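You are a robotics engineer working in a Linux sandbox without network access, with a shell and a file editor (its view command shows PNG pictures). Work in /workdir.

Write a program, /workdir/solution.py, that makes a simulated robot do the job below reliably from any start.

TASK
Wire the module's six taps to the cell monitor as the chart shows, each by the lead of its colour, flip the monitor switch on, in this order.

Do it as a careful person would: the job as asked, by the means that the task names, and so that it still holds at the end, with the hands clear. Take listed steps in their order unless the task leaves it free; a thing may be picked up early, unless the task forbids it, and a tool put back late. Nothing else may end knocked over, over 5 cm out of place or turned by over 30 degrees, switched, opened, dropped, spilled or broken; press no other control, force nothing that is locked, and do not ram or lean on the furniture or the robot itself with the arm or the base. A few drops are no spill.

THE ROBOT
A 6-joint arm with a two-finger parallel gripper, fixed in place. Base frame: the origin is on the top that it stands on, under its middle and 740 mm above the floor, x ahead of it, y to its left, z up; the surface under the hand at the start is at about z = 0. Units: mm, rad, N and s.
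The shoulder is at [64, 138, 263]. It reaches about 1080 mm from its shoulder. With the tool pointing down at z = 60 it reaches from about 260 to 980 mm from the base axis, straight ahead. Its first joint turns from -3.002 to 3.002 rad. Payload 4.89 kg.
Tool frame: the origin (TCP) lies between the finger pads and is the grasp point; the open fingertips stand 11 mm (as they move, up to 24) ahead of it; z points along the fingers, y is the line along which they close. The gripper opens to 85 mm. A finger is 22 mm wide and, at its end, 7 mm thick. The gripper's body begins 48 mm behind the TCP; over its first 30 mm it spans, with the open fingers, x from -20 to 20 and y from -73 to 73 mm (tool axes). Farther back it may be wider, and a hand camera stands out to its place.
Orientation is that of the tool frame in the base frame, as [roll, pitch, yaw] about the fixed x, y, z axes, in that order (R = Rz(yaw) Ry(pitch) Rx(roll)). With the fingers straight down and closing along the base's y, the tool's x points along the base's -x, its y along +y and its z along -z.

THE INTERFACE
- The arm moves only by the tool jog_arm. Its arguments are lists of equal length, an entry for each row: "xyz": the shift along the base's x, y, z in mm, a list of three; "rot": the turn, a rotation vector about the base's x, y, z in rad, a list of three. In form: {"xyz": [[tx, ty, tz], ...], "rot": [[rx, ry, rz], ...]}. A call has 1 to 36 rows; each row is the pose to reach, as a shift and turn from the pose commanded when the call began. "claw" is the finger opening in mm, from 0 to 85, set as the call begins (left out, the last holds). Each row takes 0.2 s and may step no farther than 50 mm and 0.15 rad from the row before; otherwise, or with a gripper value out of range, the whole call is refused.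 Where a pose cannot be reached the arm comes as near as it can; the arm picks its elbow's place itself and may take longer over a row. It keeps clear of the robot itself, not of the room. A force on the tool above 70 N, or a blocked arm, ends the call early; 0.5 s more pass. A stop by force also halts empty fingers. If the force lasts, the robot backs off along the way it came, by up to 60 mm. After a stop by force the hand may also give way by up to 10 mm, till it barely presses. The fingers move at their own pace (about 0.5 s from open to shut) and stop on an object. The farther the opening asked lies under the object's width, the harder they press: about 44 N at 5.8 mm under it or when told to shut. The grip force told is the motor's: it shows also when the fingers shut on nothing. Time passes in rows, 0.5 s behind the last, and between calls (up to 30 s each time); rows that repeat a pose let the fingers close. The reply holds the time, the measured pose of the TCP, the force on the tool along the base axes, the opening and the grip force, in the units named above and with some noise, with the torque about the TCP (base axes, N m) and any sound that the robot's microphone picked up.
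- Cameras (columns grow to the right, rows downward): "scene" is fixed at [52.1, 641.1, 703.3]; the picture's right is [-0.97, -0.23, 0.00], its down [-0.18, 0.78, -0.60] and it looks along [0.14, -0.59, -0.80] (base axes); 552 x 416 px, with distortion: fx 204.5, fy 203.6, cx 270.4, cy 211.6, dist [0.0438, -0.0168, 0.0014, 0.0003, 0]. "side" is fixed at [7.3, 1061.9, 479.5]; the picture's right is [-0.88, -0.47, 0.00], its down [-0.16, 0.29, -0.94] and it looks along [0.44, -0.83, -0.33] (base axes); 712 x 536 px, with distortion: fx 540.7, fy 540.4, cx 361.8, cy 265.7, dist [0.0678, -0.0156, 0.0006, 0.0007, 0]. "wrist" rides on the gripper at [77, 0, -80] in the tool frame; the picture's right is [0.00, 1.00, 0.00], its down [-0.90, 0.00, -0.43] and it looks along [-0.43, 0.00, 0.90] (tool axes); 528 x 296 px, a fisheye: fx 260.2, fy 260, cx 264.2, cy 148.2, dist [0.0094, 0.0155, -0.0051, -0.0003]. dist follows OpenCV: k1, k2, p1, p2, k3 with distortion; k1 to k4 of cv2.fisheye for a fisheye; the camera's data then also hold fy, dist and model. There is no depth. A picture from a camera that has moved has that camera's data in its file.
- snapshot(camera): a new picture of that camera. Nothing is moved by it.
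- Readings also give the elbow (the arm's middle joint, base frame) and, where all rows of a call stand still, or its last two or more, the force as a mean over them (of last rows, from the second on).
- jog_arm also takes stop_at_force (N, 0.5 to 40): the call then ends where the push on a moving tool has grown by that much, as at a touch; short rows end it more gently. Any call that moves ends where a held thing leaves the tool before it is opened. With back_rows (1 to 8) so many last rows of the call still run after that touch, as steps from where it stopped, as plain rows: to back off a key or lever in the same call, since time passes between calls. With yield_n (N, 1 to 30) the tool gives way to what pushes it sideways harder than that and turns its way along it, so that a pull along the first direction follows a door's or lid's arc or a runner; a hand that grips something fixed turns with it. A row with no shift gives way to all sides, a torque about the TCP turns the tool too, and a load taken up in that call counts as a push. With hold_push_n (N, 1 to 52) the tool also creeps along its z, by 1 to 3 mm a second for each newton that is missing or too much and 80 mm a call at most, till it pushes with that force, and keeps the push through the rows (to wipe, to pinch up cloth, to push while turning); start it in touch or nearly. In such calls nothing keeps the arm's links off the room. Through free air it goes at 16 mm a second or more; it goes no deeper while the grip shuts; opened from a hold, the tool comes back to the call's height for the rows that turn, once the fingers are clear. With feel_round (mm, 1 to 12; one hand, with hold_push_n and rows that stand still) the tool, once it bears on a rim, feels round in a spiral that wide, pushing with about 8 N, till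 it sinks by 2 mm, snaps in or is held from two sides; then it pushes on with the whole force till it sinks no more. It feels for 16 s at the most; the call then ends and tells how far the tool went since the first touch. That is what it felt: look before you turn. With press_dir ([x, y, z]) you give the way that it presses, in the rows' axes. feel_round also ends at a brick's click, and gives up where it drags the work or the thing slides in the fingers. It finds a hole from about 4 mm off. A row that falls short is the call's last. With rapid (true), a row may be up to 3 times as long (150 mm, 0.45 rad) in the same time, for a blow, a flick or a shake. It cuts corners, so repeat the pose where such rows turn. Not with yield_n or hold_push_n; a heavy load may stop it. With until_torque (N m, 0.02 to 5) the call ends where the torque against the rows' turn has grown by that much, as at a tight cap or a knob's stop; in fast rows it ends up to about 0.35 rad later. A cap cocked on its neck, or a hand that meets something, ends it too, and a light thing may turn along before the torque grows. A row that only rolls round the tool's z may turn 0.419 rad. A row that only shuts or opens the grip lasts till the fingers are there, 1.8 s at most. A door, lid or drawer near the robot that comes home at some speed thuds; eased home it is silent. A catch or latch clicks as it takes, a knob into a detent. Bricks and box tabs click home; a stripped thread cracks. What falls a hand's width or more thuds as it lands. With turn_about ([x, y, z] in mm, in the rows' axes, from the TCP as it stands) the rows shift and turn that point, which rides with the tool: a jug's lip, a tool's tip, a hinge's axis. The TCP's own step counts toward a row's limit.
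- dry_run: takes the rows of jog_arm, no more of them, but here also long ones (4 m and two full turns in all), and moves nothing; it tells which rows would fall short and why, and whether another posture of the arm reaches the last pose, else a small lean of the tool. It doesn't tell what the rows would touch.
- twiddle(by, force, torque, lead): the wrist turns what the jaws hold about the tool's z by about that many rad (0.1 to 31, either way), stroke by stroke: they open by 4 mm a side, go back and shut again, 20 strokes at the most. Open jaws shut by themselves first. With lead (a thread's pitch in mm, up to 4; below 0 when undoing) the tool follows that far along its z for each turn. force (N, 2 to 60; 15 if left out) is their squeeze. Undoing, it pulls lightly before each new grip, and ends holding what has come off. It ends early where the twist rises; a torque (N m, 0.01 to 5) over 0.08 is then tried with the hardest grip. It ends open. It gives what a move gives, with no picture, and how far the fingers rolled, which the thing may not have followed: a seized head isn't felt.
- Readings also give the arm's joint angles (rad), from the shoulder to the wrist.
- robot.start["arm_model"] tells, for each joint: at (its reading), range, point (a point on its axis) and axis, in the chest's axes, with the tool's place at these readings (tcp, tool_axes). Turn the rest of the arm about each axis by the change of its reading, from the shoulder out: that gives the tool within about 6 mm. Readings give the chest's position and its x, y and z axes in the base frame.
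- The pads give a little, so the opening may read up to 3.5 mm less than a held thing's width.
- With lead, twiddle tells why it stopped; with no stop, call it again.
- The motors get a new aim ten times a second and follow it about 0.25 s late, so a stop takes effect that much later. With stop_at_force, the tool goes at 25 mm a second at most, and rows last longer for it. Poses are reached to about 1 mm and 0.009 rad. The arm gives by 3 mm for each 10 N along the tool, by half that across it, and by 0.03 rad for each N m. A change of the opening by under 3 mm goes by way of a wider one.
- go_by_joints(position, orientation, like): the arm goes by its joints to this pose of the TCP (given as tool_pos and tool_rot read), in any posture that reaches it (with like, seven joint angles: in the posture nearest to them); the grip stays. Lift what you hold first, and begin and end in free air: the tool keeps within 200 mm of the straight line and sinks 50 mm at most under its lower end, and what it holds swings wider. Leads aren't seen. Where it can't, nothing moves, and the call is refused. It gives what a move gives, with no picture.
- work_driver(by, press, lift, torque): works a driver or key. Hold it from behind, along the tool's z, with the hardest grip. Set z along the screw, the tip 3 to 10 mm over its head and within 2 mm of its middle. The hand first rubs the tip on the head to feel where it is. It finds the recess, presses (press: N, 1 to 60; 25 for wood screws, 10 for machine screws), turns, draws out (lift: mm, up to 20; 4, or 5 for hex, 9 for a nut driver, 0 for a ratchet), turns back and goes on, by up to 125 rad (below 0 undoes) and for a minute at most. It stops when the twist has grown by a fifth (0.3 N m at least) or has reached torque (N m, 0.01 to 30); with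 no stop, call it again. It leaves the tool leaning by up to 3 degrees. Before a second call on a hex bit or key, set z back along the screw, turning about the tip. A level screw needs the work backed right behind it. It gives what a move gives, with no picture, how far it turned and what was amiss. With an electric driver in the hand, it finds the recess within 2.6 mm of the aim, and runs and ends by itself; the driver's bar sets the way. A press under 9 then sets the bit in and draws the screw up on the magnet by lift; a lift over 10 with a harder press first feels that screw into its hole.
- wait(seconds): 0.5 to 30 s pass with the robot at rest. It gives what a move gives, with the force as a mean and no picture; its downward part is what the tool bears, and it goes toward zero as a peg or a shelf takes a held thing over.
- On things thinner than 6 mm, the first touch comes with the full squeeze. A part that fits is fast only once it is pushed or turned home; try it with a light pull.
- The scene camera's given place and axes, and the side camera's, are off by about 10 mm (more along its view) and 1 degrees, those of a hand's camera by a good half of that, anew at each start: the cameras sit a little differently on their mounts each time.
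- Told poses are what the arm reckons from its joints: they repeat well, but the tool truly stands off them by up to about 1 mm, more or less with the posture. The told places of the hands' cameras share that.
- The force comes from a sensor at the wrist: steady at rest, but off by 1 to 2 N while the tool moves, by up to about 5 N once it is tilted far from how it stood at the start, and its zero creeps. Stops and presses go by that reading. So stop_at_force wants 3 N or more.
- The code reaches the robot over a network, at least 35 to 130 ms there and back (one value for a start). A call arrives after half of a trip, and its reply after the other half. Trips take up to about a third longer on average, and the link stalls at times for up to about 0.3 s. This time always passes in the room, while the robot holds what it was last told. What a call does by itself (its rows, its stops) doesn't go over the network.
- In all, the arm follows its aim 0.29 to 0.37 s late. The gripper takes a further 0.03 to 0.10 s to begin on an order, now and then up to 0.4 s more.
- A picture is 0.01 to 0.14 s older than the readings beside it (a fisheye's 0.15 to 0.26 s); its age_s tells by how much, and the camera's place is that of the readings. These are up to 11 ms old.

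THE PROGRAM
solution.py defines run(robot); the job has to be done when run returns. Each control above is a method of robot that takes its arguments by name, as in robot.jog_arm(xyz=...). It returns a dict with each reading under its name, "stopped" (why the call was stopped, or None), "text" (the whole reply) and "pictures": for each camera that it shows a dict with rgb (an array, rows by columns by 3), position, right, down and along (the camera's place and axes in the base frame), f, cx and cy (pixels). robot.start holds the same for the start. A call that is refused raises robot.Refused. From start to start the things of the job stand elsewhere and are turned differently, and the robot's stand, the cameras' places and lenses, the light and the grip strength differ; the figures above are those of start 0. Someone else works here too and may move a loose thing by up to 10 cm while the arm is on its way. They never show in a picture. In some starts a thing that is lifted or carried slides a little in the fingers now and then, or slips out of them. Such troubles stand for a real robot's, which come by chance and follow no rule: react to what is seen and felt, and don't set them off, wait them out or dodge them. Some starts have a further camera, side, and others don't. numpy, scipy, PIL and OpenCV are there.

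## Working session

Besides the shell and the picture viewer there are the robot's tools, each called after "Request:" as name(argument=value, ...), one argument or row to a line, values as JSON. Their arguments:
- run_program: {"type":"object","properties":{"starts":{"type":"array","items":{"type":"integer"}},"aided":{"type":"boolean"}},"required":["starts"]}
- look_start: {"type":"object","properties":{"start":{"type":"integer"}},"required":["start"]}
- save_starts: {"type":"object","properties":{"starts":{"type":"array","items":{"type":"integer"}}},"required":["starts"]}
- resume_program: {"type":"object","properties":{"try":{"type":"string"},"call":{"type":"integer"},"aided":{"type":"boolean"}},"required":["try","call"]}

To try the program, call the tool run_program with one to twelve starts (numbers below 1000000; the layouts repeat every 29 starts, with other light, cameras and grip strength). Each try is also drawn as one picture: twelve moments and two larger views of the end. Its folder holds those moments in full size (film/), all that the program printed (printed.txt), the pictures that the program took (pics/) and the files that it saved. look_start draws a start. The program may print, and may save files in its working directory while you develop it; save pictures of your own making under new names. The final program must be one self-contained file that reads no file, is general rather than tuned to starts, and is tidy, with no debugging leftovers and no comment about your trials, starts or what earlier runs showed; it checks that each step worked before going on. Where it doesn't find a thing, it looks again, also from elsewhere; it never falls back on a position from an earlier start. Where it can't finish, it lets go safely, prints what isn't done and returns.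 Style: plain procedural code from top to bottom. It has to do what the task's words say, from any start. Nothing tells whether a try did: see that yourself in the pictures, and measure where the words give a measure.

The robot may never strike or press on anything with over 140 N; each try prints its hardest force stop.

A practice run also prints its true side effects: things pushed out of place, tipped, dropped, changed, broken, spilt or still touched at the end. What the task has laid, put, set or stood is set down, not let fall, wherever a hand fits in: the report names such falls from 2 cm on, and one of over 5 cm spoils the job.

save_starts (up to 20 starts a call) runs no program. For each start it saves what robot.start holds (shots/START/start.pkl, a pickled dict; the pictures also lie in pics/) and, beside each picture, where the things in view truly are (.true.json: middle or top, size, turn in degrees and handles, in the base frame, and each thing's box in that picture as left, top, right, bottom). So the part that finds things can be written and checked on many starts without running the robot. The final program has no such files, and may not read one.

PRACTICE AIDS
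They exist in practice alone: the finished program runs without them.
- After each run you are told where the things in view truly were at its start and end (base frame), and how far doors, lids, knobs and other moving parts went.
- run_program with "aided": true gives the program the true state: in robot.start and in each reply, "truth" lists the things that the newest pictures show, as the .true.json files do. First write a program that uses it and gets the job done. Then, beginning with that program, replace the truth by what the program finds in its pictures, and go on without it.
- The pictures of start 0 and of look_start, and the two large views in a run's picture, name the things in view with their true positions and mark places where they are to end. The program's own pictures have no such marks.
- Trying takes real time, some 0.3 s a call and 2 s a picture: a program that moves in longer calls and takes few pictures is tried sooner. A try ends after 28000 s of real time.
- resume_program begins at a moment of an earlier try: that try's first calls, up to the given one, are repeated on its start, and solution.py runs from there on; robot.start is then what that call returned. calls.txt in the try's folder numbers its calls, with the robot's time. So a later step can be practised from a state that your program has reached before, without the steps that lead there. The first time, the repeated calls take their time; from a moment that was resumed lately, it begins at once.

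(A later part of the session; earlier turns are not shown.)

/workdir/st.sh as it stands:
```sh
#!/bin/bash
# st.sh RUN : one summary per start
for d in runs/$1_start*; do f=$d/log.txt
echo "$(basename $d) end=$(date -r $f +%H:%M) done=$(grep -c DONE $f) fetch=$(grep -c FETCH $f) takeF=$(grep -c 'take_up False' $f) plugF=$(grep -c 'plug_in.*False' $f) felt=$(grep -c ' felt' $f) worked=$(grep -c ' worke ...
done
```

Request:
run_program(
  starts=[35,37,38,45,39,43,54,33,36,47],
  aided=true,
)

```text
start 35: the program ran to its end; ended at 663 s after 389 calls; force stops 0; side effects: none; picture: runs/029_start35/film.png
truly, at the start (base frame, mm): black lead middle [602.0, 262.0, 10.0]; black plug middle [491.0, 180.0, 14.0], turned 135.0 degrees; black plug middle [519.0, 151.0, 14.0], turned 135.0 degrees; brown lead middle [704.0, 161.0, 10.0]; brown plug middle [593.0, 78.0, 14.0], turned 135.0 degrees; brown plug middle [621.0, 50.0, 14.0], turned 135.0 degrees; red lead middle [653.0, 211.0, 10.0]; red plug middle [542.0, 129.0, 14.0], turned 135.0 degrees; red plug middle [570.0, 100.0, 14.0], turned 135.0 degrees; orange lead middle [36.0, -405.0, 10.0]; orange plug middle [119.0, -294.0, 14.0], turned -45.0 degrees; orange plug middle [147.0, -322.0, 14.0], turned -45.0 degrees; yellow lead middle [-15.0, -354.0, 10.0]; yellow plug middle [68.0, -243.0, 14.0], turned -45.0 degrees; yellow plug middle [96.0, -272.0, 14.0], turned -45.0 degrees; green lead middle [87.0, -456.0, 10.0]
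truly, at the end (base frame, mm): black lead middle [324.0, 51.0, 21.0]; black plug middle [318.0, -122.0, 50.0], turned -135.0 degrees; black plug middle [494.0, 55.0, 50.0], turned -135.0 degrees; brown lead middle [281.0, -5.0, 27.0]; brown plug middle [294.0, -146.0, 50.0], turned 44.0 degrees; brown plug middle [422.0, -17.0, 50.0], turned -134.0 degrees; red lead middle [317.0, -16.0, 31.0]; red plug middle [270.0, -170.0, 50.0], turned -136.0 degrees; red plug middle [470.0, 31.0, 50.0], turned -134.0 degrees; orange lead middle [247.0, -45.0, 26.0]; orange plug middle [398.0, -40.0, 50.0], turned 45.0 degrees; orange plug middle [246.0, -194.0, 50.0], turned -135.0 degrees; yellow lead middle [295.0, -58.0, 51.0]; yellow plug middle [446.0, 7.0, 50.0], turned -135.0 degrees; yellow plug middle [222.0, -218.0, 50.0], turned -135.0 degrees; green lead middle [210.0, -80.0, 29.0]

start 37: the program ran to its end; ended at 645 s after 358 calls; force stops 0; side effects: sl yellow lead is still touched; picture: runs/029_start37/film.png
truly, at the start (base frame, mm): black lead middle [593.0, 293.0, 10.0]; black plug middle [493.0, 197.0, 14.0], turned 142.0 degrees; black plug middle [525.0, 173.0, 14.0], turned 142.0 degrees; brown lead middle [707.0, 205.0, 10.0]; brown plug middle [606.0, 109.0, 14.0], turned 142.0 degrees; brown plug middle [638.0, 84.0, 14.0], turned 142.0 degrees; red lead middle [650.0, 249.0, 10.0]; red plug middle [550.0, 153.0, 14.0], turned 142.0 degrees; red plug middle [581.0, 128.0, 14.0], turned 142.0 degrees; orange lead middle [33.0, -401.0, 10.0]; orange plug middle [117.0, -291.0, 14.0], turned -46.0 degrees; orange plug middle [145.0, -320.0, 14.0], turned -46.0 degrees; yellow lead middle [-17.0, -350.0, 10.0];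 yellow plug middle [66.0, -240.0, 14.0], turned -46.0 degrees; yellow plug middle [94.0, -268.0, 14.0], turned -46.0 degrees; green lead middle [83.0, -453.0, 10.0]
truly, at the end (base frame, mm): black lead middle [341.0, 20.0, 29.0]; black plug middle [314.0, -124.0, 50.0], turned -136.0 degrees; black plug middle [492.0, 51.0, 50.0], turned -135.0 degrees; brown lead middle [277.0, -2.0, 29.0]; brown plug middle [289.0, -147.0, 50.0], turned 42.0 degrees; brown plug middle [419.0, -21.0, 50.0], turned -135.0 degrees; red lead middle [310.0, -15.0, 41.0]; red plug middle [265.0, -171.0, 50.0], turned -137.0 degrees; red plug middle [468.0, 27.0, 50.0], turned -135.0 degrees; orange lead middle [244.0, -45.0, 31.0]; orange plug middle [395.0, -44.0, 50.0], turned 45.0 degrees; orange plug middle [241.0, -195.0, 50.0], turned -136.0 degrees; yellow lead middle [66.0, -201.0, 104.0]; yellow plug middle [66.0, -231.0, 14.0], turned 85.0 degrees; yellow plug middle [216.0, -219.0, 50.0], turned -136.0 degrees; green lead middle [83.0, -453.0, 10.0]

start 38: the program ran to its end; ended at 667 s after 375 calls; force stops 0; side effects: none; picture: runs/029_start38/film.png
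truly, at the start (base frame, mm): black lead middle [617.0, 277.0, 10.0]; black plug middle [502.0, 198.0, 14.0], turned 133.0 degrees; black plug middle [529.0, 169.0, 14.0], turned 133.0 degrees; brown lead middle [714.0, 171.0, 10.0]; brown plug middle [600.0, 93.0, 14.0], turned 133.0 degrees; brown plug middle [627.0, 63.0, 14.0], turned 133.0 degrees; red lead middle [666.0, 224.0, 10.0]; red plug middle [551.0, 145.0, 14.0], turned 133.0 degrees; red plug middle [578.0, 116.0, 14.0], turned 133.0 degrees; orange lead middle [36.0, -405.0, 10.0]; orange plug middle [119.0, -294.0, 14.0], turned -45.0 degrees; orange plug middle [147.0, -322.0, 14.0], turned -45.0 degrees; yellow lead middle [-15.0, -354.0, 10.0]; yellow plug middle [68.0, -243.0, 14.0], turned -45.0 degrees; yellow plug middle [96.0, -272.0, 14.0], turned -45.0 degrees; green lead middle [87.0, -456.0, 10.0]
truly, at the end (base frame, mm): black lead middle [335.0, 37.0, 21.0]; black plug middle [327.0, -136.0, 50.0], turned -135.0 degrees; black plug middle [504.0, 40.0, 50.0], turned -135.0 degrees; brown lead middle [292.0, -20.0, 28.0]; brown plug middle [303.0, -160.0, 50.0], turned 43.0 degrees; brown plug middle [432.0, -32.0, 50.0], turned -135.0 degrees; red lead middle [324.0, -30.0, 33.0]; red plug middle [279.0, -184.0, 50.0], turned -136.0 degrees; red plug middle [480.0, 16.0, 50.0], turned -134.0 degrees; orange lead middle [260.0, -57.0, 29.0]; orange plug middle [408.0, -56.0, 50.0], turned 46.0 degrees; orange plug middle [255.0, -208.0, 50.0], turned -135.0 degrees; yellow lead middle [297.0, -69.0, 48.0]; yellow plug middle [456.0, -8.0, 50.0], turned -135.0 degrees; yellow plug middle [231.0, -232.0, 50.0], turned -135.0 degrees; green lead middle [211.0, -98.0, 28.0]

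start 45: the program ran to its end; ended at 812 s after 446 calls; force stops 0; side effects: none; picture: runs/029_start45/film.png
truly, at the start (base frame, mm): black lead middle [617.0, 279.0, 10.0]; black plug middle [500.0, 204.0, 14.0], turned 131.0 degrees; black plug middle [526.0, 174.0, 14.0], turned 131.0 degrees; brown lead middle [711.0, 170.0, 10.0]; brown plug middle [594.0, 95.0, 14.0], turned 131.0 degrees; brown plug middle [620.0, 65.0, 14.0], turned 131.0 degrees; red lead middle [664.0, 224.0, 10.0]; red plug middle [547.0, 150.0, 14.0], turned 131.0 degrees; red plug middle [573.0, 119.0, 14.0], turned 131.0 degrees; orange lead middle [36.0, -405.0, 10.0]; orange plug middle [119.0, -294.0, 14.0], turned -45.0 degrees; orange plug middle [147.0, -322.0, 14.0], turned -45.0 degrees; yellow lead middle [-15.0, -354.0, 10.0]; yellow plug middle [68.0, -243.0, 14.0], turned -45.0 degrees; yellow plug middle [96.0, -272.0, 14.0], turned -45.0 degrees; green lead middle [87.0, -456.0, 10.0]
truly, at the end (base frame, mm): black lead middle [320.0, 55.0, 22.0]; black plug middle [312.0, -119.0, 50.0], turned -136.0 degrees; black plug middle [490.0, 56.0, 50.0], turned -135.0 degrees; brown lead middle [272.0, 1.0, 29.0]; brown plug middle [288.0, -142.0, 50.0], turned 43.0 degrees; brown plug middle [417.0, -15.0, 50.0], turned -135.0 degrees; red lead middle [286.0, 15.0, 28.0]; red plug middle [263.0, -166.0, 50.0], turned -136.0 degrees; red plug middle [466.0, 33.0, 50.0], turned -135.0 degrees; orange lead middle [254.0, -38.0, 41.0]; orange plug middle [393.0, -39.0, 50.0], turned 45.0 degrees; orange plug middle [239.0, -190.0, 50.0], turned -136.0 degrees; yellow lead middle [264.0, -41.0, 46.0]; yellow plug middle [442.0, 9.0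, 50.0], turned -138.0 degrees; yellow plug middle [215.0, -214.0, 50.0], turned -136.0 degrees; green lead middle [207.0, -79.0, 31.0]

start 39: the program ran to its end; ended at 762 s after 417 calls; force stops 0; side effects: none; picture: runs/029_start39/film.png
truly, at the start (base frame, mm): black lead middle [621.0, 291.0, 10.0]; black plug middle [509.0, 208.0, 14.0], turned 135.0 degrees; black plug middle [538.0, 180.0, 14.0], turned 135.0 degrees; brown lead middle [722.0, 189.0, 10.0]; brown plug middle [611.0, 106.0, 14.0], turned 135.0 degrees; brown plug middle [639.0, 78.0, 14.0], turned 135.0 degrees; red lead middle [672.0, 240.0, 10.0]; red plug middle [560.0, 157.0, 14.0], turned 135.0 degrees; red plug middle [588.0, 129.0, 14.0], turned 135.0 degrees; orange lead middle [36.0, -405.0, 10.0]; orange plug middle [119.0, -294.0, 14.0], turned -45.0 degrees; orange plug middle [147.0, -322.0, 14.0], turned -45.0 degrees; yellow lead middle [-15.0, -354.0, 10.0]; yellow plug middle [68.0, -243.0, 14.0], turned -45.0 degrees; yellow plug middle [96.0, -272.0, 14.0], turned -45.0 degrees; green lead middle [87.0, -456.0, 10.0]
truly, at the end (base frame, mm): black lead middle [310.0, 49.0, 20.0]; black plug middle [309.0, -123.0, 50.0], turned -134.0 degrees; black plug middle [480.0, 59.0, 50.0], turned -133.0 degrees; brown lead middle [267.0, -5.0, 26.0]; brown plug middle [286.0, -148.0, 50.0], turned 20.0 degrees; brown plug middle [410.0, -15.0, 50.0], turned -133.0 degrees; red lead middle [298.0, -10.0, 31.0]; red plug middle [262.0, -172.0, 50.0], turned -134.0 degrees; red plug middle [455.0, 35.0, 50.0], turned -132.0 degrees; orange lead middle [246.0, -49.0, 31.0]; orange plug middle [387.0, -40.0, 50.0], turned 47.0 degrees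; orange plug middle [239.0, -198.0, 50.0], turned -133.0 degrees; yellow lead middle [268.0, -61.0, 39.0]; yellow plug middle [433.0, 10.0, 50.0], turned 47.0 degrees; yellow plug middle [216.0, -222.0, 50.0], turned -134.0 degrees; green lead middle [239.0, -79.0, 50.0]

start 43: the program ran to its end; ended at 785 s after 456 calls; force stops 0; side effects: none; picture: runs/029_start43/film.png
truly, at the start (base frame, mm): black lead middle [618.0, 293.0, 10.0]; black plug middle [507.0, 210.0, 14.0], turned 135.0 degrees; black plug middle [536.0, 182.0, 14.0], turned 135.0 degrees; brown lead middle [720.0, 192.0, 10.0]; brown plug middle [610.0, 109.0, 14.0], turned 135.0 degrees; brown plug middle [638.0, 81.0, 14.0], turned 135.0 degrees; red lead middle [669.0, 243.0, 10.0]; red plug middle [559.0, 159.0, 14.0], turned 135.0 degrees; red plug middle [587.0, 131.0, 14.0], turned 135.0 degrees; orange lead middle [36.0, -405.0, 10.0]; orange plug middle [119.0, -294.0, 14.0], turned -45.0 degrees; orange plug middle [147.0, -322.0, 14.0], turned -45.0 degrees; yellow lead middle [-15.0, -354.0, 10.0]; yellow plug middle [68.0, -243.0, 14.0], turned -45.0 degrees; yellow plug middle [96.0, -272.0, 14.0], turned -45.0 degrees; green lead middle [87.0, -456.0, 10.0]
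truly, at the end (base frame, mm): black lead middle [310.0, 47.0, 20.0]; black plug middle [312.0, -125.0, 50.0], turned -133.0 degrees; black plug middle [481.0, 59.0, 50.0], turned -132.0 degrees; brown lead middle [269.0, -9.0, 26.0]; brown plug middle [289.0, -150.0, 50.0], turned 45.0 degrees; brown plug middle [411.0, -17.0, 50.0], turned -132.0 degrees; red lead middle [303.0, -18.0, 31.0]; red plug middle [266.0, -175.0, 50.0], turned -134.0 degrees; red plug middle [457.0, 33.0, 50.0], turned -131.0 degrees; orange lead middle [274.0, -30.0, 37.0]; orange plug middle [389.0, -41.0, 50.0], turned -133.0 degrees; orange plug middle [243.0, -200.0, 50.0], turned -133.0 degrees; yellow lead middle [290.0, -72.0, 45.0]; yellow plug middle [435.0, 9.0, 50.0], turned -132.0 degrees; yellow plug middle [219.0, -225.0, 50.0], turned -133.0 degrees; green lead middle [231.0, -84.0, 45.0]

start 54: the program ran to its end; ended at 772 s after 423 calls; force stops 0; side effects: none; picture: runs/029_start54/film.png
truly, at the start (base frame, mm): black lead middle [608.0, 280.0, 10.0]; black plug middle [504.0, 189.0, 14.0], turned 139.0 degrees; black plug middle [534.0, 163.0, 14.0], turned 139.0 degrees; brown lead middle [718.0, 186.0, 10.0]; brown plug middle [613.0, 95.0, 14.0], turned 139.0 degrees; brown plug middle [643.0, 69.0, 14.0], turned 139.0 degrees; red lead middle [663.0, 233.0, 10.0]; red plug middle [558.0, 142.0, 14.0], turned 139.0 degrees; red plug middle [589.0, 116.0, 14.0], turned 139.0 degrees; orange lead middle [36.0, -405.0, 10.0]; orange plug middle [119.0, -294.0, 14.0], turned -45.0 degrees; orange plug middle [147.0, -323.0, 14.0], turned -45.0 degrees; yellow lead middle [-15.0, -354.0, 10.0]; yellow plug middle [68.0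, -243.0, 14.0], turned -45.0 degrees; yellow plug middle [96.0, -272.0, 14.0], turned -45.0 degrees; green lead middle [87.0, -456.0, 10.0]
truly, at the end (base frame, mm): black lead middle [335.0, 23.0, 29.0]; black plug middle [310.0, -122.0, 50.0], turned -135.0 degrees; black plug middle [485.0, 55.0, 50.0], turned -134.0 degrees; brown lead middle [269.0, 0.0, 28.0]; brown plug middle [286.0, -147.0, 50.0], turned 43.0 degrees; brown plug middle [414.0, -17.0, 50.0], turned -134.0 degrees; red lead middle [305.0, -14.0, 42.0]; red plug middle [262.0, -171.0, 50.0], turned -136.0 degrees; red plug middle [461.0, 31.0, 50.0], turned -133.0 degrees; orange lead middle [234.0, -39.0, 32.0]; orange plug middle [390.0, -42.0, 50.0], turned 45.0 degrees; orange plug middle [238.0, -195.0, 50.0], turned -135.0 degrees; yellow lead middle [261.0, -46.0, 41.0]; yellow plug middle [438.0, 7.0, 50.0], turned 47.0 degrees; yellow plug middle [214.0, -219.0, 50.0], turned -135.0 degrees; green lead middle [207.0, -86.0, 31.0]

start 33: the program ran to its end; ended at 653 s after 392 calls; force stops 0; side effects: none; picture: runs/029_start33/film.png
truly, at the start (base frame, mm): black lead middle [238.0, 18.0, 10.0]; black plug middle [217.0, -119.0, 14.0], turned 180.0 degrees; black plug middle [257.0, -119.0, 14.0], turned 180.0 degrees; brown lead middle [382.0, 17.0, 10.0]; brown plug middle [361.0, -120.0, 14.0], turned 180.0 degrees; brown plug middle [401.0, -120.0, 14.0], turned 180.0 degrees; red lead middle [310.0, 18.0, 10.0]; red plug middle [289.0, -119.0, 14.0], turned 180.0 degrees; red plug middle [329.0, -119.0, 14.0], turned 180.0 degrees; orange lead middle [312.0, -861.0, 10.0]; orange plug middle [292.0, -724.0, 14.0], turned 0.0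 degrees; orange plug middle [332.0, -724.0, 14.0], turned 0.0 degrees; yellow lead middle [240.0, -861.0, 10.0]; yellow plug middle [220.0, -724.0, 14.0], turned 0.0 degrees; yellow plug middle [260.0, -724.0, 14.0], turned 0.0 degrees; green lead middle [384.0, -861.0, 10.0]
truly, at the end (base frame, mm): black lead middle [179.0, -342.0, 21.0]; black plug middle [294.0, -463.0, 50.0], turned -91.0 degrees; black plug middle [301.0, -213.0, 50.0], turned -91.0 degrees; brown lead middle [188.0, -408.0, 30.0]; brown plug middle [294.0, -497.0, 50.0], turned 88.0 degrees; brown plug middle [299.0, -315.0, 50.0], turned -91.0 degrees; red lead middle [204.0, -385.0, 31.0]; red plug middle [293.0, -531.0, 50.0], turned -91.0 degrees; red plug middle [300.0, -247.0, 50.0], turned -91.0 degrees; orange lead middle [213.0, -428.0, 42.0]; orange plug middle [298.0, -349.0, 50.0], turned -65.0 degrees; orange plug middle [292.0, -564.0, 50.0], turned -92.0 degrees; yellow lead middle [212.0, -437.0, 44.0]; yellow plug middle [300.0, -281.0, 50.0], turned -92.0 degrees; yellow plug middle [291.0, -598.0, 50.0], turned -93.0 degrees; green lead middle [384.0, -861.0, 10.0]

start 36: the program ran to its end; ended at 772 s after 443 calls; force stops 0; side effects: none; picture: runs/029_start36/film.png
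truly, at the start (base frame, mm): black lead middle [224.0, 710.0, 10.0]; black plug middle [207.0, 573.0, 14.0], turned -179.0 degrees; black plug middle [247.0, 574.0, 14.0], turned -179.0 degrees; brown lead middle [368.0, 714.0, 10.0]; brown plug middle [351.0, 576.0, 14.0], turned -179.0 degrees; brown plug middle [391.0, 577.0, 14.0], turned -179.0 degrees; red lead middle [296.0, 712.0, 10.0]; red plug middle [279.0, 575.0, 14.0], turned -179.0 degrees; red plug middle [319.0, 576.0, 14.0], turned -179.0 degrees; orange lead middle [312.0, -161.0, 10.0]; orange plug middle [292.0, -24.0, 14.0], turned 0.0 degrees; orange plug middle [332.0, -24.0, 14.0], turned 0.0 degrees; yellow lead middle [240.0, -161.0, 10.0]; yellow plug middle [220.0, -24.0, 14.0], turned 0.0 degrees; yellow plug middle [260.0, -24.0, 14.0], turned 0.0 degrees; green lead middle [384.0, -161.0, 10.0]
truly, at the end (base frame, mm): black lead middle [211.0, 369.0, 21.0]; black plug middle [328.0, 235.0, 50.0], turned -90.0 degrees; black plug middle [327.0, 485.0, 50.0], turned -90.0 degrees; brown lead middle [226.0, 300.0, 27.0]; brown plug middle [328.0, 201.0, 50.0], turned 89.0 degrees; brown plug middle [328.0, 383.0, 50.0], turned -89.0 degrees; red lead middle [253.0, 309.0, 31.0]; red plug middle [328.0, 167.0, 50.0], turned -91.0 degrees; red plug middle [328.0, 451.0, 50.0], turned -89.0 degrees; orange lead middle [225.0, 240.0, 27.0]; orange plug middle [328.0, 349.0, 50.0], turned 90.0 degrees; orange plug middle [328.0, 133.0, 50.0], turned -91.0 degrees; yellow lead middle [260.0, 263.0, 41.0]; yellow plug middle [328.0, 417.0, 50.0], turned -93.0 degrees; yellow plug middle [328.0, 99.0, 50.0], turned -90.0 degrees; green lead middle [229.0, 190.0, 32.0]

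start 47: the program ran to its end; ended at 666 s after 377 calls; force stops 0; side effects: none; picture: runs/029_start47/film.png
truly, at the start (base frame, mm): black lead middle [567.0, 227.0, 10.0]; black plug middle [455.0, 144.0, 14.0], turned 135.0 degrees; black plug middle [484.0, 116.0, 14.0], turned 135.0 degrees; brown lead middle [668.0, 125.0, 10.0]; brown plug middle [557.0, 42.0, 14.0], turned 135.0 degrees; brown plug middle [586.0, 14.0, 14.0], turned 135.0 degrees; red lead middle [618.0, 176.0, 10.0]; red plug middle [506.0, 93.0, 14.0], turned 135.0 degrees; red plug middle [535.0, 65.0, 14.0], turned 135.0 degrees; orange lead middle [1.0, -440.0, 10.0]; orange plug middle [83.0, -330.0, 14.0], turned -45.0 degrees; orange plug middle [112.0, -358.0, 14.0], turned -45.0 degrees; yellow lead middle [-50.0, -389.0, 10.0]; yellow plug middle [32.0, -279.0, 14.0], turned -45.0 degrees; yellow plug middle [61.0, -307.0, 14.0], turned -45.0 degrees; green lead middle [51.0, -491.0, 10.0]
truly, at the end (base frame, mm): black lead middle [298.0, 1.0, 22.0]; black plug middle [292.0, -172.0, 50.0], turned -135.0 degrees; black plug middle [469.0, 5.0, 50.0], turned -135.0 degrees; brown lead middle [252.0, -56.0, 28.0]; brown plug middle [268.0, -196.0, 50.0], turned 45.0 degrees; brown plug middle [397.0, -67.0, 50.0], turned -135.0 degrees; red lead middle [287.0, -64.0, 32.0]; red plug middle [244.0, -220.0, 50.0], turned -136.0 degrees; red plug middle [445.0, -19.0, 50.0], turned -134.0 degrees; orange lead middle [245.0, -82.0, 36.0]; orange plug middle [373.0, -91.0, 50.0], turned -135.0 degrees; orange plug middle [220.0, -244.0, 50.0], turned -135.0 degrees; yellow lead middle [267.0, -103.0, 47.0]; yellow plug middle [421.0, -43.0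, 50.0], turned -135.0 degrees; yellow plug middle [196.0, -268.0, 50.0], turned -135.0 degrees; green lead middle [183.0, -125.0, 30.0]
```

```bash
cd /workdir; ./st.sh 029; echo; tail -n 42 runs/029_start37/log.txt | cut -c1-220; echo; tail -n 25 runs/029_start33/log.txt | cut -c1-220
```

```text
029_start33 end=03:49 done=0 fetch=1 takeF=15 plugF=0 felt=0 worked=3 noroute=0 oor=0 <run_path>.Unfinished: green
029_start35 end=04:00 done=1 fetch=1 takeF=0 plugF=0 felt=2 worked=3 noroute=3 oor=0 
029_start36 end=03:58 done=1 fetch=3 takeF=1 plugF=0 felt=3 worked=3 noroute=0 oor=0 
029_start37 end=03:58 done=0 fetch=1 takeF=14 plugF=0 felt=1 worked=2 noroute=0 oor=2 <run_path>.Unfinished: yellow
029_start38 end=03:53 done=1 fetch=1 takeF=0 plugF=0 felt=1 worked=4 noroute=0 oor=0 
029_start39 end=04:02 done=1 fetch=2 takeF=1 plugF=0 felt=3 worked=6 noroute=0 oor=0 
029_start43 end=04:09 done=1 fetch=4 takeF=5 plugF=0 felt=1 worked=2 noroute=0 oor=3 
029_start45 end=04:07 done=1 fetch=2 takeF=3 plugF=0 felt=2 worked=4 noroute=2 oor=0 
029_start47 end=03:51 done=1 fetch=1 takeF=0 plugF=0 felt=1 worked=1 noroute=0 oor=0 
029_start54 end=04:08 done=1 fetch=3 takeF=0 plugF=0 felt=1 worked=3 noroute=0 oor=0 

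[288 497s]  hover None
[288 497s]  take_up False gap 20.0
[291 504s] search yellow [([-99.1, -159.7, 42.4], 0.9)] truth (-109,-168,14|-140,90) (-12,-52,50|-1,90)
[294 510s]  hover None
[294 510s]  take_up False gap 20.0
[297 517s] search yellow [([-99.0, -159.4, 41.8], 0.91)] truth (-109,-168,14|-140,90) (-12,-52,50|-1,90)
[300 523s]  hover None
[300 523s]  take_up False gap 20.0
[303 530s] search yellow [([-98.4, -159.6, 41.0], 0.9)] truth (-109,-168,14|-140,90) (-12,-52,50|-1,90)
[306 536s]  hover None
[306 536s]  take_up False gap 20.0
[309 542s] search yellow [([-99.2, -159.4, 42.3], 0.9)] truth (-109,-168,14|-140,90) (-12,-52,50|-1,90)
[312 548s]  hover None
[312 548s]  take_up False gap 20.0
[315 555s] search yellow [([-98.8, -159.7, 41.7], 0.9)] truth (-109,-168,14|-140,90) (-12,-52,50|-1,90)
[319 564s]  hover None
[319 564s]  take_up False gap 20.0
[323 574s] search yellow [([-98.3, -159.7, 41.1], 0.91)] truth (-109,-168,14|-140,90) (-12,-52,50|-1,90)
[326 580s]  hover None
[326 580s]  take_up False gap 20.0
[329 587s] search yellow [([-98.6, -159.7, 41.1], 0.9)] truth (-109,-168,14|-140,90) (-12,-52,50|-1,90)
[332 593s]  hover None
[332 593s]  take_up False gap 20.0
[335 600s] search yellow [([-98.6, -159.7, 41.1], 0.9)] truth (-109,-168,14|-140,90) (-12,-52,50|-1,90)
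[338 606s]  hover None
[338 606s]  take_up False gap 20.0
[341 613s] search yellow [([-98.4, -159.5, 40.6], 0.91)] truth (-109,-168,14|-140,90) (-12,-52,50|-1,90)
[344 619s]  hover None
[344 619s]  take_up False gap 20.0
[347 625s] search yellow [([-99.2, -159.6, 41.1], 0.89)] truth (-109,-168,14|-140,90) (-12,-52,50|-1,90)
[354 640s]  hover ([-99.6, -159.5, 41.1], 0.9, 'd', 82, 'ypr', [-54.0, -45.0, 0.0], 'cost', 19.9, 'FETCH', '')
[356 643s]     ["out of reach, approached as far as the arm can: row 4 (row 4: the arm would meet the robot's body; s"]
[356 643s]    ground 22.6
[357 644s]     ["out of reach, approached as far as the arm can: row 2 (row 2: the arm would meet the robot's body; s"]
[357 644s]    ground 22.6
[358 645s]  take_up False gap 39.2
[358 645s] Traceback (most recent call last):
  File "solution.py", line 1182, in run
    if not all((name, lead) in job.seated for name in job.panels): raise Unfinished(COLOURS[lead])
                                                                   ^^^^^^^^^^^^^^^^^^^^^^^^^^^^^^^
<run_path>.Unfinished: yellow


[356 608s]  take_up False gap 20.4
[359 612s] search green [([64.5, -162.6, 92.4], 0.85), ([104.8, -161.3, 91.3], 0.85)] truth 
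[362 615s]  hover None
[362 615s]  take_up False gap 20.4
[365 619s] search green [([104.7, -161.3, 91.3], 0.85), ([64.6, -162.5, 91.8], 0.85)] truth 
[368 623s]  hover None
[368 623s]  take_up False gap 20.4
[371 627s] search green [([105.2, -161.3, 90.7], 0.85), ([65.0, -163.1, 91.8], 0.85)] truth 
[374 630s]  hover None
[374 630s]  take_up False gap 20.4
[377 634s] search green [([105.0, -160.9, 91.3], 0.85), ([64.9, -162.6, 91.8], 0.85)] truth 
[380 638s]  hover None
[380 638s]  take_up False gap 20.4
[383 642s] search green [([104.7, -161.2, 91.3], 0.86), ([65.0, -162.2, 91.3], 0.85)] truth 
[386 645s]  hover None
[386 645s]  take_up False gap 20.4
[389 649s] search green [([105.1, -161.2, 91.3], 0.86), ([64.9, -162.9, 92.4], 0.84)] truth 
[392 653s]  hover None
[392 653s]  take_up False gap 20.4
[392 653s] Traceback (most recent call last):
  File "solution.py", line 1182, in run
    if not all((name, lead) in job.seated for name in job.panels): raise Unfinished(COLOURS[lead])
                                                                   ^^^^^^^^^^^^^^^^^^^^^^^^^^^^^^^
<run_path>.Unfinished: green
```

```bash
cd /workdir; grep -n -e yellow -e FETCH -e set_down -e False -e 'out of' -e 'no route' -e DRY runs/029_start37/log.txt | head -12 | cut -c1-200; echo; for s in 43 45; do echo == $s; awk '/search yellow/{f=1} f' runs/029_start$s/log.txt | grep -v -e LEAD -e contrast -e before -e pushed -e knob -e turn | cut -c1-175; done
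```

```text
37:[124 195s]  take_up False gap 20.0
70:[234 397s] search yellow [([-101.0, -160.8, 90.4], 0.91), ([-71.2, -151.8, 92.7], 0.91)] truth (-101,-173,14|89,90) (-72,-164,14|92,90)
77:[270 457s] search yellow [([-99.2, -159.8, 42.3], 0.91)] truth (-109,-168,14|-139,90) (-12,-52,50|-1,90)
79:[274 467s]  take_up False gap 16.0
80:[279 478s] search yellow [([-99.0, -159.6, 41.7], 0.91)] truth (-109,-168,14|-140,90) (-12,-52,50|-1,90)
82:[282 484s]  take_up False gap 20.0
83:[285 491s] search yellow [([-98.9, -159.5, 41.7], 0.91)] truth (-109,-168,14|-140,90) (-12,-52,50|-1,90)
85:[288 497s]  take_up False gap 20.0
86:[291 504s] search yellow [([-99.1, -159.7, 42.4], 0.9)] truth (-109,-168,14|-140,90) (-12,-52,50|-1,90)
88:[294 510s]  take_up False gap 20.0
89:[297 517s] search yellow [([-99.0, -159.4, 41.8], 0.91)] truth (-109,-168,14|-140,90) (-12,-52,50|-1,90)
91:[300 523s]  take_up False gap 20.0

== 43
[222 374s] search yellow [([-110.8, -154.2, 87.8], 0.91), ([-70.9, -156.2, 86.7], 0.91)] truth (-111,-166,14|87,90) (-71,-168,14|87,90)
[233 391s]  hover ([-71.6, -155.8, 86.8], 0.89, 'd', 22, 'ypr', [0.0, 3.0, 8.0], 'cost', 6.1, '', 'FLIP')
[235 396s]    ground 7.5
[238 401s]  take_up True gap 11.2
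[246 416s]  plug_in ('monitor', 4) True roll -14
[256 430s] search yellow [([-107.4, -153.2, 33.8], 0.9)] truth (-117,-160,14|-149,90) (-11,-50,50|-1,89)
[263 446s]  hover ([-107.6, -153.6, 33.1], 0.87, 'd', 82, 'ypr', [-51.0, -45.0, 0.0], 'cost', 19.0, 'FETCH', '')
[265 448s]     ["out of reach, approached as far as the arm can: row 4 (row 4: the arm would meet the robot's body; s"]
[265 448s]    ground 20.8
[266 449s]     ["out of reach, approached as far as the arm can: row 2 (row 2: the arm would meet the robot's body; s"]
[266 449s]    ground 20.8
[267 450s]  take_up False gap 39.2
[270 455s] search yellow [([-105.6, -153.1, 38.1], 0.91)] truth (-115,-161,16|151,81) (-11,-51,50|0,89)
[278 476s]  hover ([-106.9, -152.8, 40.5], 0.87, 'd', 112, 'ypr', [-52.0, -45.0, 0.0], 'cost', 21.3, 'FETCH', '')
[280 481s]     ["out of reach, approached as far as the arm can: row 14 (row 14: the arm would meet the robot's body;"]
[280 481s]    ground 7.0
[288 495s]  take_up False gap 39.2
[289 495s] DRY (row 5: the arm would meet the robot's body; short by 7.0 mm and 0.052 rad; another postur
[292 501s] search yellow [([-145.2, -159.1, 45.4], 0.79)] truth (-154,-165,6|-144,87) (-11,-51,50|0,89)
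[295 505s]  hover None
[295 505s]  take_up False gap 39.2
[301 512s] search yellow [([-145.5, -156.9, 44.2], 0.91)] truth (-155,-163,6|-148,87) (-11,-51,50|0,89)
[304 516s]  hover None
[304 516s]  take_up False gap 39.2
[310 522s] search yellow [([-145.6, -156.7, 43.1], 0.9)] truth (-155,-163,6|-149,87) (-11,-51,50|0,89)
[313 526s]  hover None
[313 526s]  take_up False gap 39.2
[319 533s] search yellow [([-145.6, -156.7, 43.1], 0.91)] truth (-155,-163,6|-150,87) (-11,-51,50|0,89)
[325 545s]  hover ([-152.0, -147.2, 110.1], 0.66, 'd', 112, 'ypr', [-129.0, -25.0, 0.0], 'cost', 8.6, 'FETCH', '')
[327 548s]    ground 7.8
[332 556s]  take_up True gap 2.4
[339 572s]  set_down [ -89.1 -188.1 -168.9]
[342 576s] search yellow [([-101.8, -195.2, 177.8], 0.92)] truth (-90,-196,15|177,87) (-11,-52,50|0,90)
[347 589s]  hover ([-103.5, -195.9, 177.8], 0.84, 'd', 22, 'ypr', [0.0, 18.0, 0.0], 'cost', 5.4, '', '')
[349 595s]    ground 7.9
[354 602s]  take_up True gap 11.2
[357 612s]    drawn [-149.08  343.1    95.  ] 0.0
[364 623s]    worked [ 4.1  0.4 -0.2] F [-20.   2.   3.] gap 11.2 
[366 627s]  plug_in ('module', 4) True roll 0
[369 632s] search green [([73.2, -163.1, 86.7], 0.86), ([34.3, -161.6, 88.0], 0.86)] truth 
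[373 637s]  hover ([72.2, -162.7, 87.3], 0.85, 'd', 24, 'ypr', [0.0, 3.0, 0.0], 'cost', 7.2, '', '')
[375 642s]    ground 7.6
[380 650s]  take_up True gap 11.6
[388 668s]  plug_in ('monitor', 5) True roll 17
[391 672s] search green [([53.8, -174.5, -11.8], 0.86)] truth 
[397 686s]  hover ([54.4, -174.1, -11.8], 0.84, 'd', 97, 'ypr', [-3.0, 0.0, 0.0], 'cost', 8.6, 'FETCH', '')
[399 690s]    ground 7.8
[404 697s]  take_up True gap 2.8
[411 712s]  set_down [  33.5 -200.4   45.2]
[414 715s] search green [([31.4, -210.4, 12.9], 0.86)] truth 
[418 720s]  hover ([31.3, -210.3, 14.1], 0.86, 'd', 22, 'ypr', [0.0, 3.0, 0.0], 'cost', 1.6, '', '')
[420 726s]    ground 7.9
[425 733s]  take_up True gap 11.6
[427 741s]    drawn [-149.08  309.1    95.  ] 0.0
[433 752s]  plug_in ('module', 5) True roll -10
[448 777s]     ['heard: click', 'stopped in row 27: the torque grew by the amount asked; the commanded pose is now the meas']
[453 782s] DONE {'click', 'snap', 'heard'}
== 45
[222 391s] search yellow [([-94.2, -164.0, 90.3], 0.9), ([-57.2, -164.0, 90.2], 0.9)] truth (-93,-175,14|90,90) (-57,-175,14|90,90)
[233 410s]  hover ([-57.3, -164.0, 90.9], 0.9, 'd', 24, 'ypr', [0.0, 0.0, 8.0], 'cost', 7.4, '', 'FLIP')
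[235 415s]    ground 7.6
[240 423s]  take_up True gap 11.2
[248 439s]  plug_in ('monitor', 4) True roll -18
[258 455s] search yellow [([-90.7, -162.4, 41.1], 0.89)] truth (-99,-170,14|-140,90) (-11,-50,50|0,89)
[262 465s]  hover None
[262 465s]  take_up False gap 16.0
[267 476s] search yellow [([-90.3, -162.5, 40.5], 0.9)] truth (-99,-170,14|-140,90) (-11,-50,50|0,89)
[271 486s]  hover None
[271 486s]  take_up False gap 20.0
[275 496s] search yellow [([-90.5, -162.0, 41.1], 0.9)] truth (-99,-170,14|-140,90) (-11,-50,50|0,89)
[279 506s]  hover None
[279 506s]  take_up False gap 20.0
[283 516s] search yellow [([-90.5, -162.1, 41.0], 0.9)] truth (-99,-170,14|-140,90) (-11,-50,50|0,89)
[290 531s]  hover ([-90.5, -162.1, 40.9], 0.89, 'd', 82, 'ypr', [-54.0, -45.0, 0.0], 'cost', 16.4, 'FETCH', '')
[292 536s]    ground -0.0
[297 544s]  take_up True gap 1.9
[298 544s] DRY (row 21: the arm would meet the robot's body; short by 7.0 mm and 0.07 rad; no clear postu
[299 544s] DRY (row 19: the arm would meet the robot's body; short by 7.0 mm and 0.052 rad; no clear post
[300 544s] DRY (row 21: the arm would meet the robot's body; short by 7.0 mm and 0.052 rad; no clear post
[300 544s]    no route [  22.2 -290.7   91.9] [54.32  0.81 -0.79  0.  ]
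[301 544s] DRY (row 18: the arm would meet the robot's body; short by 3.0 mm and 0.035 rad; no clear post
[302 544s] DRY (row 18: the arm would meet the robot's body; short by 7.0 mm and 0.035 rad; no clear post
[303 544s] DRY (row 18: the arm would meet the robot's body; short by 4.0 mm and 0.035 rad; no clear post
[303 544s]    no route [  13.8 -258.2   91.9] [54.32  0.81 -0.79  0.  ]
[307 561s]     ['stopped in row 6: the arm was blocked (forearm on something outside); the commanded pose i']
[310 566s]  set_down [  22.1 -223.2   76.9]
[313 568s] search yellow [([-19.6, -222.0, -93.8], 0.73)] truth (-17,-231,97|-164,6) (-11,-50,50|0,90)
[322 584s]  hover ([-26.1, -194.9, -20.0], 0.89, 'd', 22, 'ypr', [-0.0, -4.0, -8.0], 'cost', 4.1, '', '')
[324 590s]    ground 7.5
[329 597s]  take_up True gap 11.5
[331 606s]    drawn [-148.8   343.18   95.  ] 0.0
[339 620s]  plug_in ('module', 4) True roll 0
[342 625s] search green [([49.5, -164.5, 91.5], 0.87), ([89.8, -164.0, 90.2], 0.86)] truth 
[353 643s]  hover ([89.8, -163.9, 89.6], 0.86, 'd', 22, 'ypr', [0.0, 0.0, -8.0], 'cost', 24.5, '', 'FLIP')
[355 649s]    ground 7.3
[360 656s]  take_up True gap 11.5
[368 674s]  plug_in ('monitor', 5) True roll -32
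[378 689s] search green [([66.4, -171.5, -9.6], 0.86)] truth 
[385 706s]  hover ([65.9, -171.3, -10.1], 0.83, 'd', 52, 'ypr', [-20.0, -35.0, 0.0], 'cost', 10.4, 'FETCH', '')
[387 710s]    ground 7.7
[392 718s]  take_up True gap 2.4
[399 731s]  set_down [  58.  -215.6   14.9]
[402 734s] search green [([56.7, -236.6, -33.4], 0.86)] truth 
[406 741s]  hover ([56.4, -236.5, -34.1], 0.86, 'd', 22, 'ypr', [0.0, 3.0, 0.0], 'cost', 14.0, '', '')
[408 747s]    ground 7.8
[413 755s]  take_up True gap 11.5
[415 764s]    drawn [-148.8   309.18   95.  ] 0.0
[423 778s]  plug_in ('module', 5) True roll -12
[438 804s]     ['heard: click', 'stopped in row 27: the torque grew by the amount asked; the commanded pose is now the meas']
[443 809s] DONE {'click', 'heard', 'snap'}
```

```bash
cd /workdir; ls runs/029_start37 runs/029_start37/film; cat e1.py | head -40; cat f13.py | head -60; cat mkres.py; cat lib0.py | head -50
```

```text
runs/029_start37:
calls.txt
film
film.png
log.txt
pics
printed.txt
shots.pkl
solution.py

runs/029_start37/film:
00_0s.png
01_25s.png
02_59s.png
03_83s.png
04_108s.png
05_156s.png
06_200s.png
07_278s.png
08_345s.png
09_433s.png
10_600s.png
11_645s.png
import pickle,core,sys
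from core import *
from lib0 import sheet
np.set_printoptions(suppress=True,precision=1,linewidth=200)
def jobof(s): return SimpleNamespace(panels=s['panels'],seated=s['seated'],loose=[],grounds=[],opening=s['opening'],flipped=s.get('flipped',False),mount=s['mount'],pose=s['pose'])
if __name__=='__main__':
  S0=pickle.load(open('runs/016_start0/shots.pkl','rb')); S1=pickle.load(open('runs/016_start1/shots.pkl','rb'))
  a=[s for s in S0 if s['call'] in (226,232)]; b=[s for s in S1 if s['call'] in (258,203,197,198,199)]
  for s in a+b: print(s['call'],s['pose'][:3],np.degrees(s['pose'][3:]),s['opening'])
  sheet([s['pic']['rgb'] for s in a+b][:4],'v.png',s=1.3)
  s=a[1]; job=jobof(s); mon=job.panels['monitor']
  print([(p.lead,local(mon,p.frame[:3]),p.match) for p in find_plugs(job,s['pic'],place(mon,-121.,-162.,14.))])
  for s in (a[0],b[-1]):
    job=jobof(s); mon=job.panels['monitor']
    P=find_plugs(job,s['pic'],place(mon,-121.,-162.,14.)); job.loose=P; p=[p for p in P if p.lead==4][0]
    G=grasps(job,p,('module',4)); print(p.frame,len(G))
    for g in G[:24:3]: print('  ',g.cost.round(1),g.depth,np.degrees(g.pose[3:]-[p.frame[3],0,0]),slack(np.array([g.pose,backed(g.pose,70)])))
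from f12 import *
def two(a):
    k,l,i=a; job=mk(k); P=plugs(job); job.seated=[(n,j) for n in job.panels for j in range(l)]; p=P[l,i]; job.loose=[q for (m,j),q in P.items() if m>l or (m==l and j<i)]; line=f'L{k} {l},{i} {p.frame[:2].round()}'
    for fl in (False,True):
        job.flipped=fl; G=fetching_grasps(job,p,[])
        for g in G[:1]:
            line+=f"\n    {'F' if fl else 'N'} {g.cost:.0f}[d{g.depth} y{np.degrees(g.pose[3]-p.frame[3]):.0f} p{np.degrees(g.pose[4]):.0f} r{np.degrees(g.pose[5]):.0f}]"
            hold=hold_of(job,p,g); R=resting_places(job,hold)
            if R: pose,f=R[0]; mon=job.panels['monitor']; line+=f' -> {local(mon,f[:3])[:2].round()} {np.degrees(f[3]-mon[3]):.0f} roll {np.degrees(pose[5]):.0f}'
        po=poses_with(on_lead(p,np.array(22.))[:3],np.array([0,0,19.]),p.frame[3]+np.zeros(1),0,0); T=terms(job,po)[:,0]; line+=f'  straight: '+' '.join(f'{j}:{v:.0f}' for j,v in enumerate(T) if v<5)
    return line
if __name__=='__main__': print('\n'.join(Pool(2).map(two,[(16,4,0),(1,4,0),(18,4,0)])))
"""mkres.py run call testfile : builds solution.py for a resumed experiment with the job state of the last shot before that call"""
import sys,pickle,glob,numpy as np
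run,call,test=sys.argv[1],int(sys.argv[2]),sys.argv[3]
S=[s for s in pickle.load(open(f'runs/{run}/shots.pkl','rb')) if s['call']<=call]; s=S[-1]
src=''.join(open(f).read() for f in sorted(glob.glob('src/p[1-8]_*.py')))+open('src/dev_tools.py').read()
t2=open('src/t2.py').read(); src+=t2[:t2.index('def run(')]
src+=f'''
def resumed(robot):
    robot=Spy(robot); DEV.calls={call}
    joints = robot.start["joint angles"]
    job = SimpleNamespace(robot=robot, panels={{k:np.array(v) for k,v in { {k:v.tolist() for k,v in s['panels'].items()} }.items()}}, seated={s['seated']}, loose=[], grounds=[], heard=set(), mount=np.array({s['mount'].tolist()}), opening={float(s['opening'])}, pose=np.array({s['pose'].tolist()}), reading=robot.start, flipped={bool(s.get('flipped'))})
    job.pose = measured(job, robot.start); DEV.job = job
    return job
def run(robot):
    try: test(resumed(robot))
    except Exception: log(traceback.format_exc())
    dump()
'''+open(test).read()
open('solution.py','w').write(src)
import pickle,numpy as np,cv2
from PIL import Image,ImageDraw
def load(run): return dict(pickle.load(open(f'runs/{run}/shots.pkl','rb')))
def sheet(ims,out,n=2,s=1.8,names=None,flip=False):
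    H,W=ims[0].shape[:2];W=int(W*s);H=int(H*s)
    m=Image.new('RGB',(W*n,H*((len(ims)+n-1)//n)))
    for k,i in enumerate(ims):
        if flip: i=i[::-1,::-1]
        i=Image.fromarray(np.ascontiguousarray(i)).resize((W,H),Image.BICUBIC)
        if names: ImageDraw.Draw(i).text((3,3),str(names[k]),fill=(255,255,0))
        m.paste(i,((k%n)*W,(k//n)*H))
    m.save(out)
from scipy.spatial.transform import Rotation as Rot
def project(pic,P,pos=None,Rc=None):
    P=np.asarray(P,float)
    if pos is None: pos=pic['position']; Rc=np.array([pic['right'],pic['down'],pic['along']]).T
    c=(P-pos)@Rc; x,y,z=c[...,0],c[...,1],c[...,2]; k=pic['dist']
    if pic['model']=='fisheye':
        r=np.hypot(x,y)+1e-9; t=np.arctan2(r,z); t2=t*t
        s=t*(1+t2*(k[0]+t2*(k[1]+t2*(k[2]+t2*k[3]))))/r; u,v=x*s,y*s
    else:
        x,y=x/z,y/z; r2=x*x+y*y; s=1+r2*(k[0]+r2*(k[1]+r2*k[4]))
        u=x*s+2*k[2]*x*y+k[3]*(r2+2*x*x); v=y*s+k[2]*(r2+2*y*y)+2*k[3]*x*y
    return np.stack([pic['cx']+pic['f']*u,pic['cy']+pic['fy']*v],-1)
def campose(pic,d):
    Rc=np.array([pic['right'],pic['down'],pic['along']]).T
    return pic['position']+Rc@d[:3], Rc@Rot.from_rotvec(d[3:6]).as_matrix()
def rect(pic,o,ex,ey,w,h,res,d=np.zeros(6)):
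    a,b=np.meshgrid(np.arange(0,w,res),np.arange(0,h,res))
    P=np.array(o,float)+a[...,None]*np.array(ex,float)+b[...,None]*np.array(ey,float)
    uv=project(pic,P,*campose(pic,d)).astype(np.float32)
    return cv2.remap(pic['rgb'],uv[...,0],uv[...,1],cv2.INTER_CUBIC)
```

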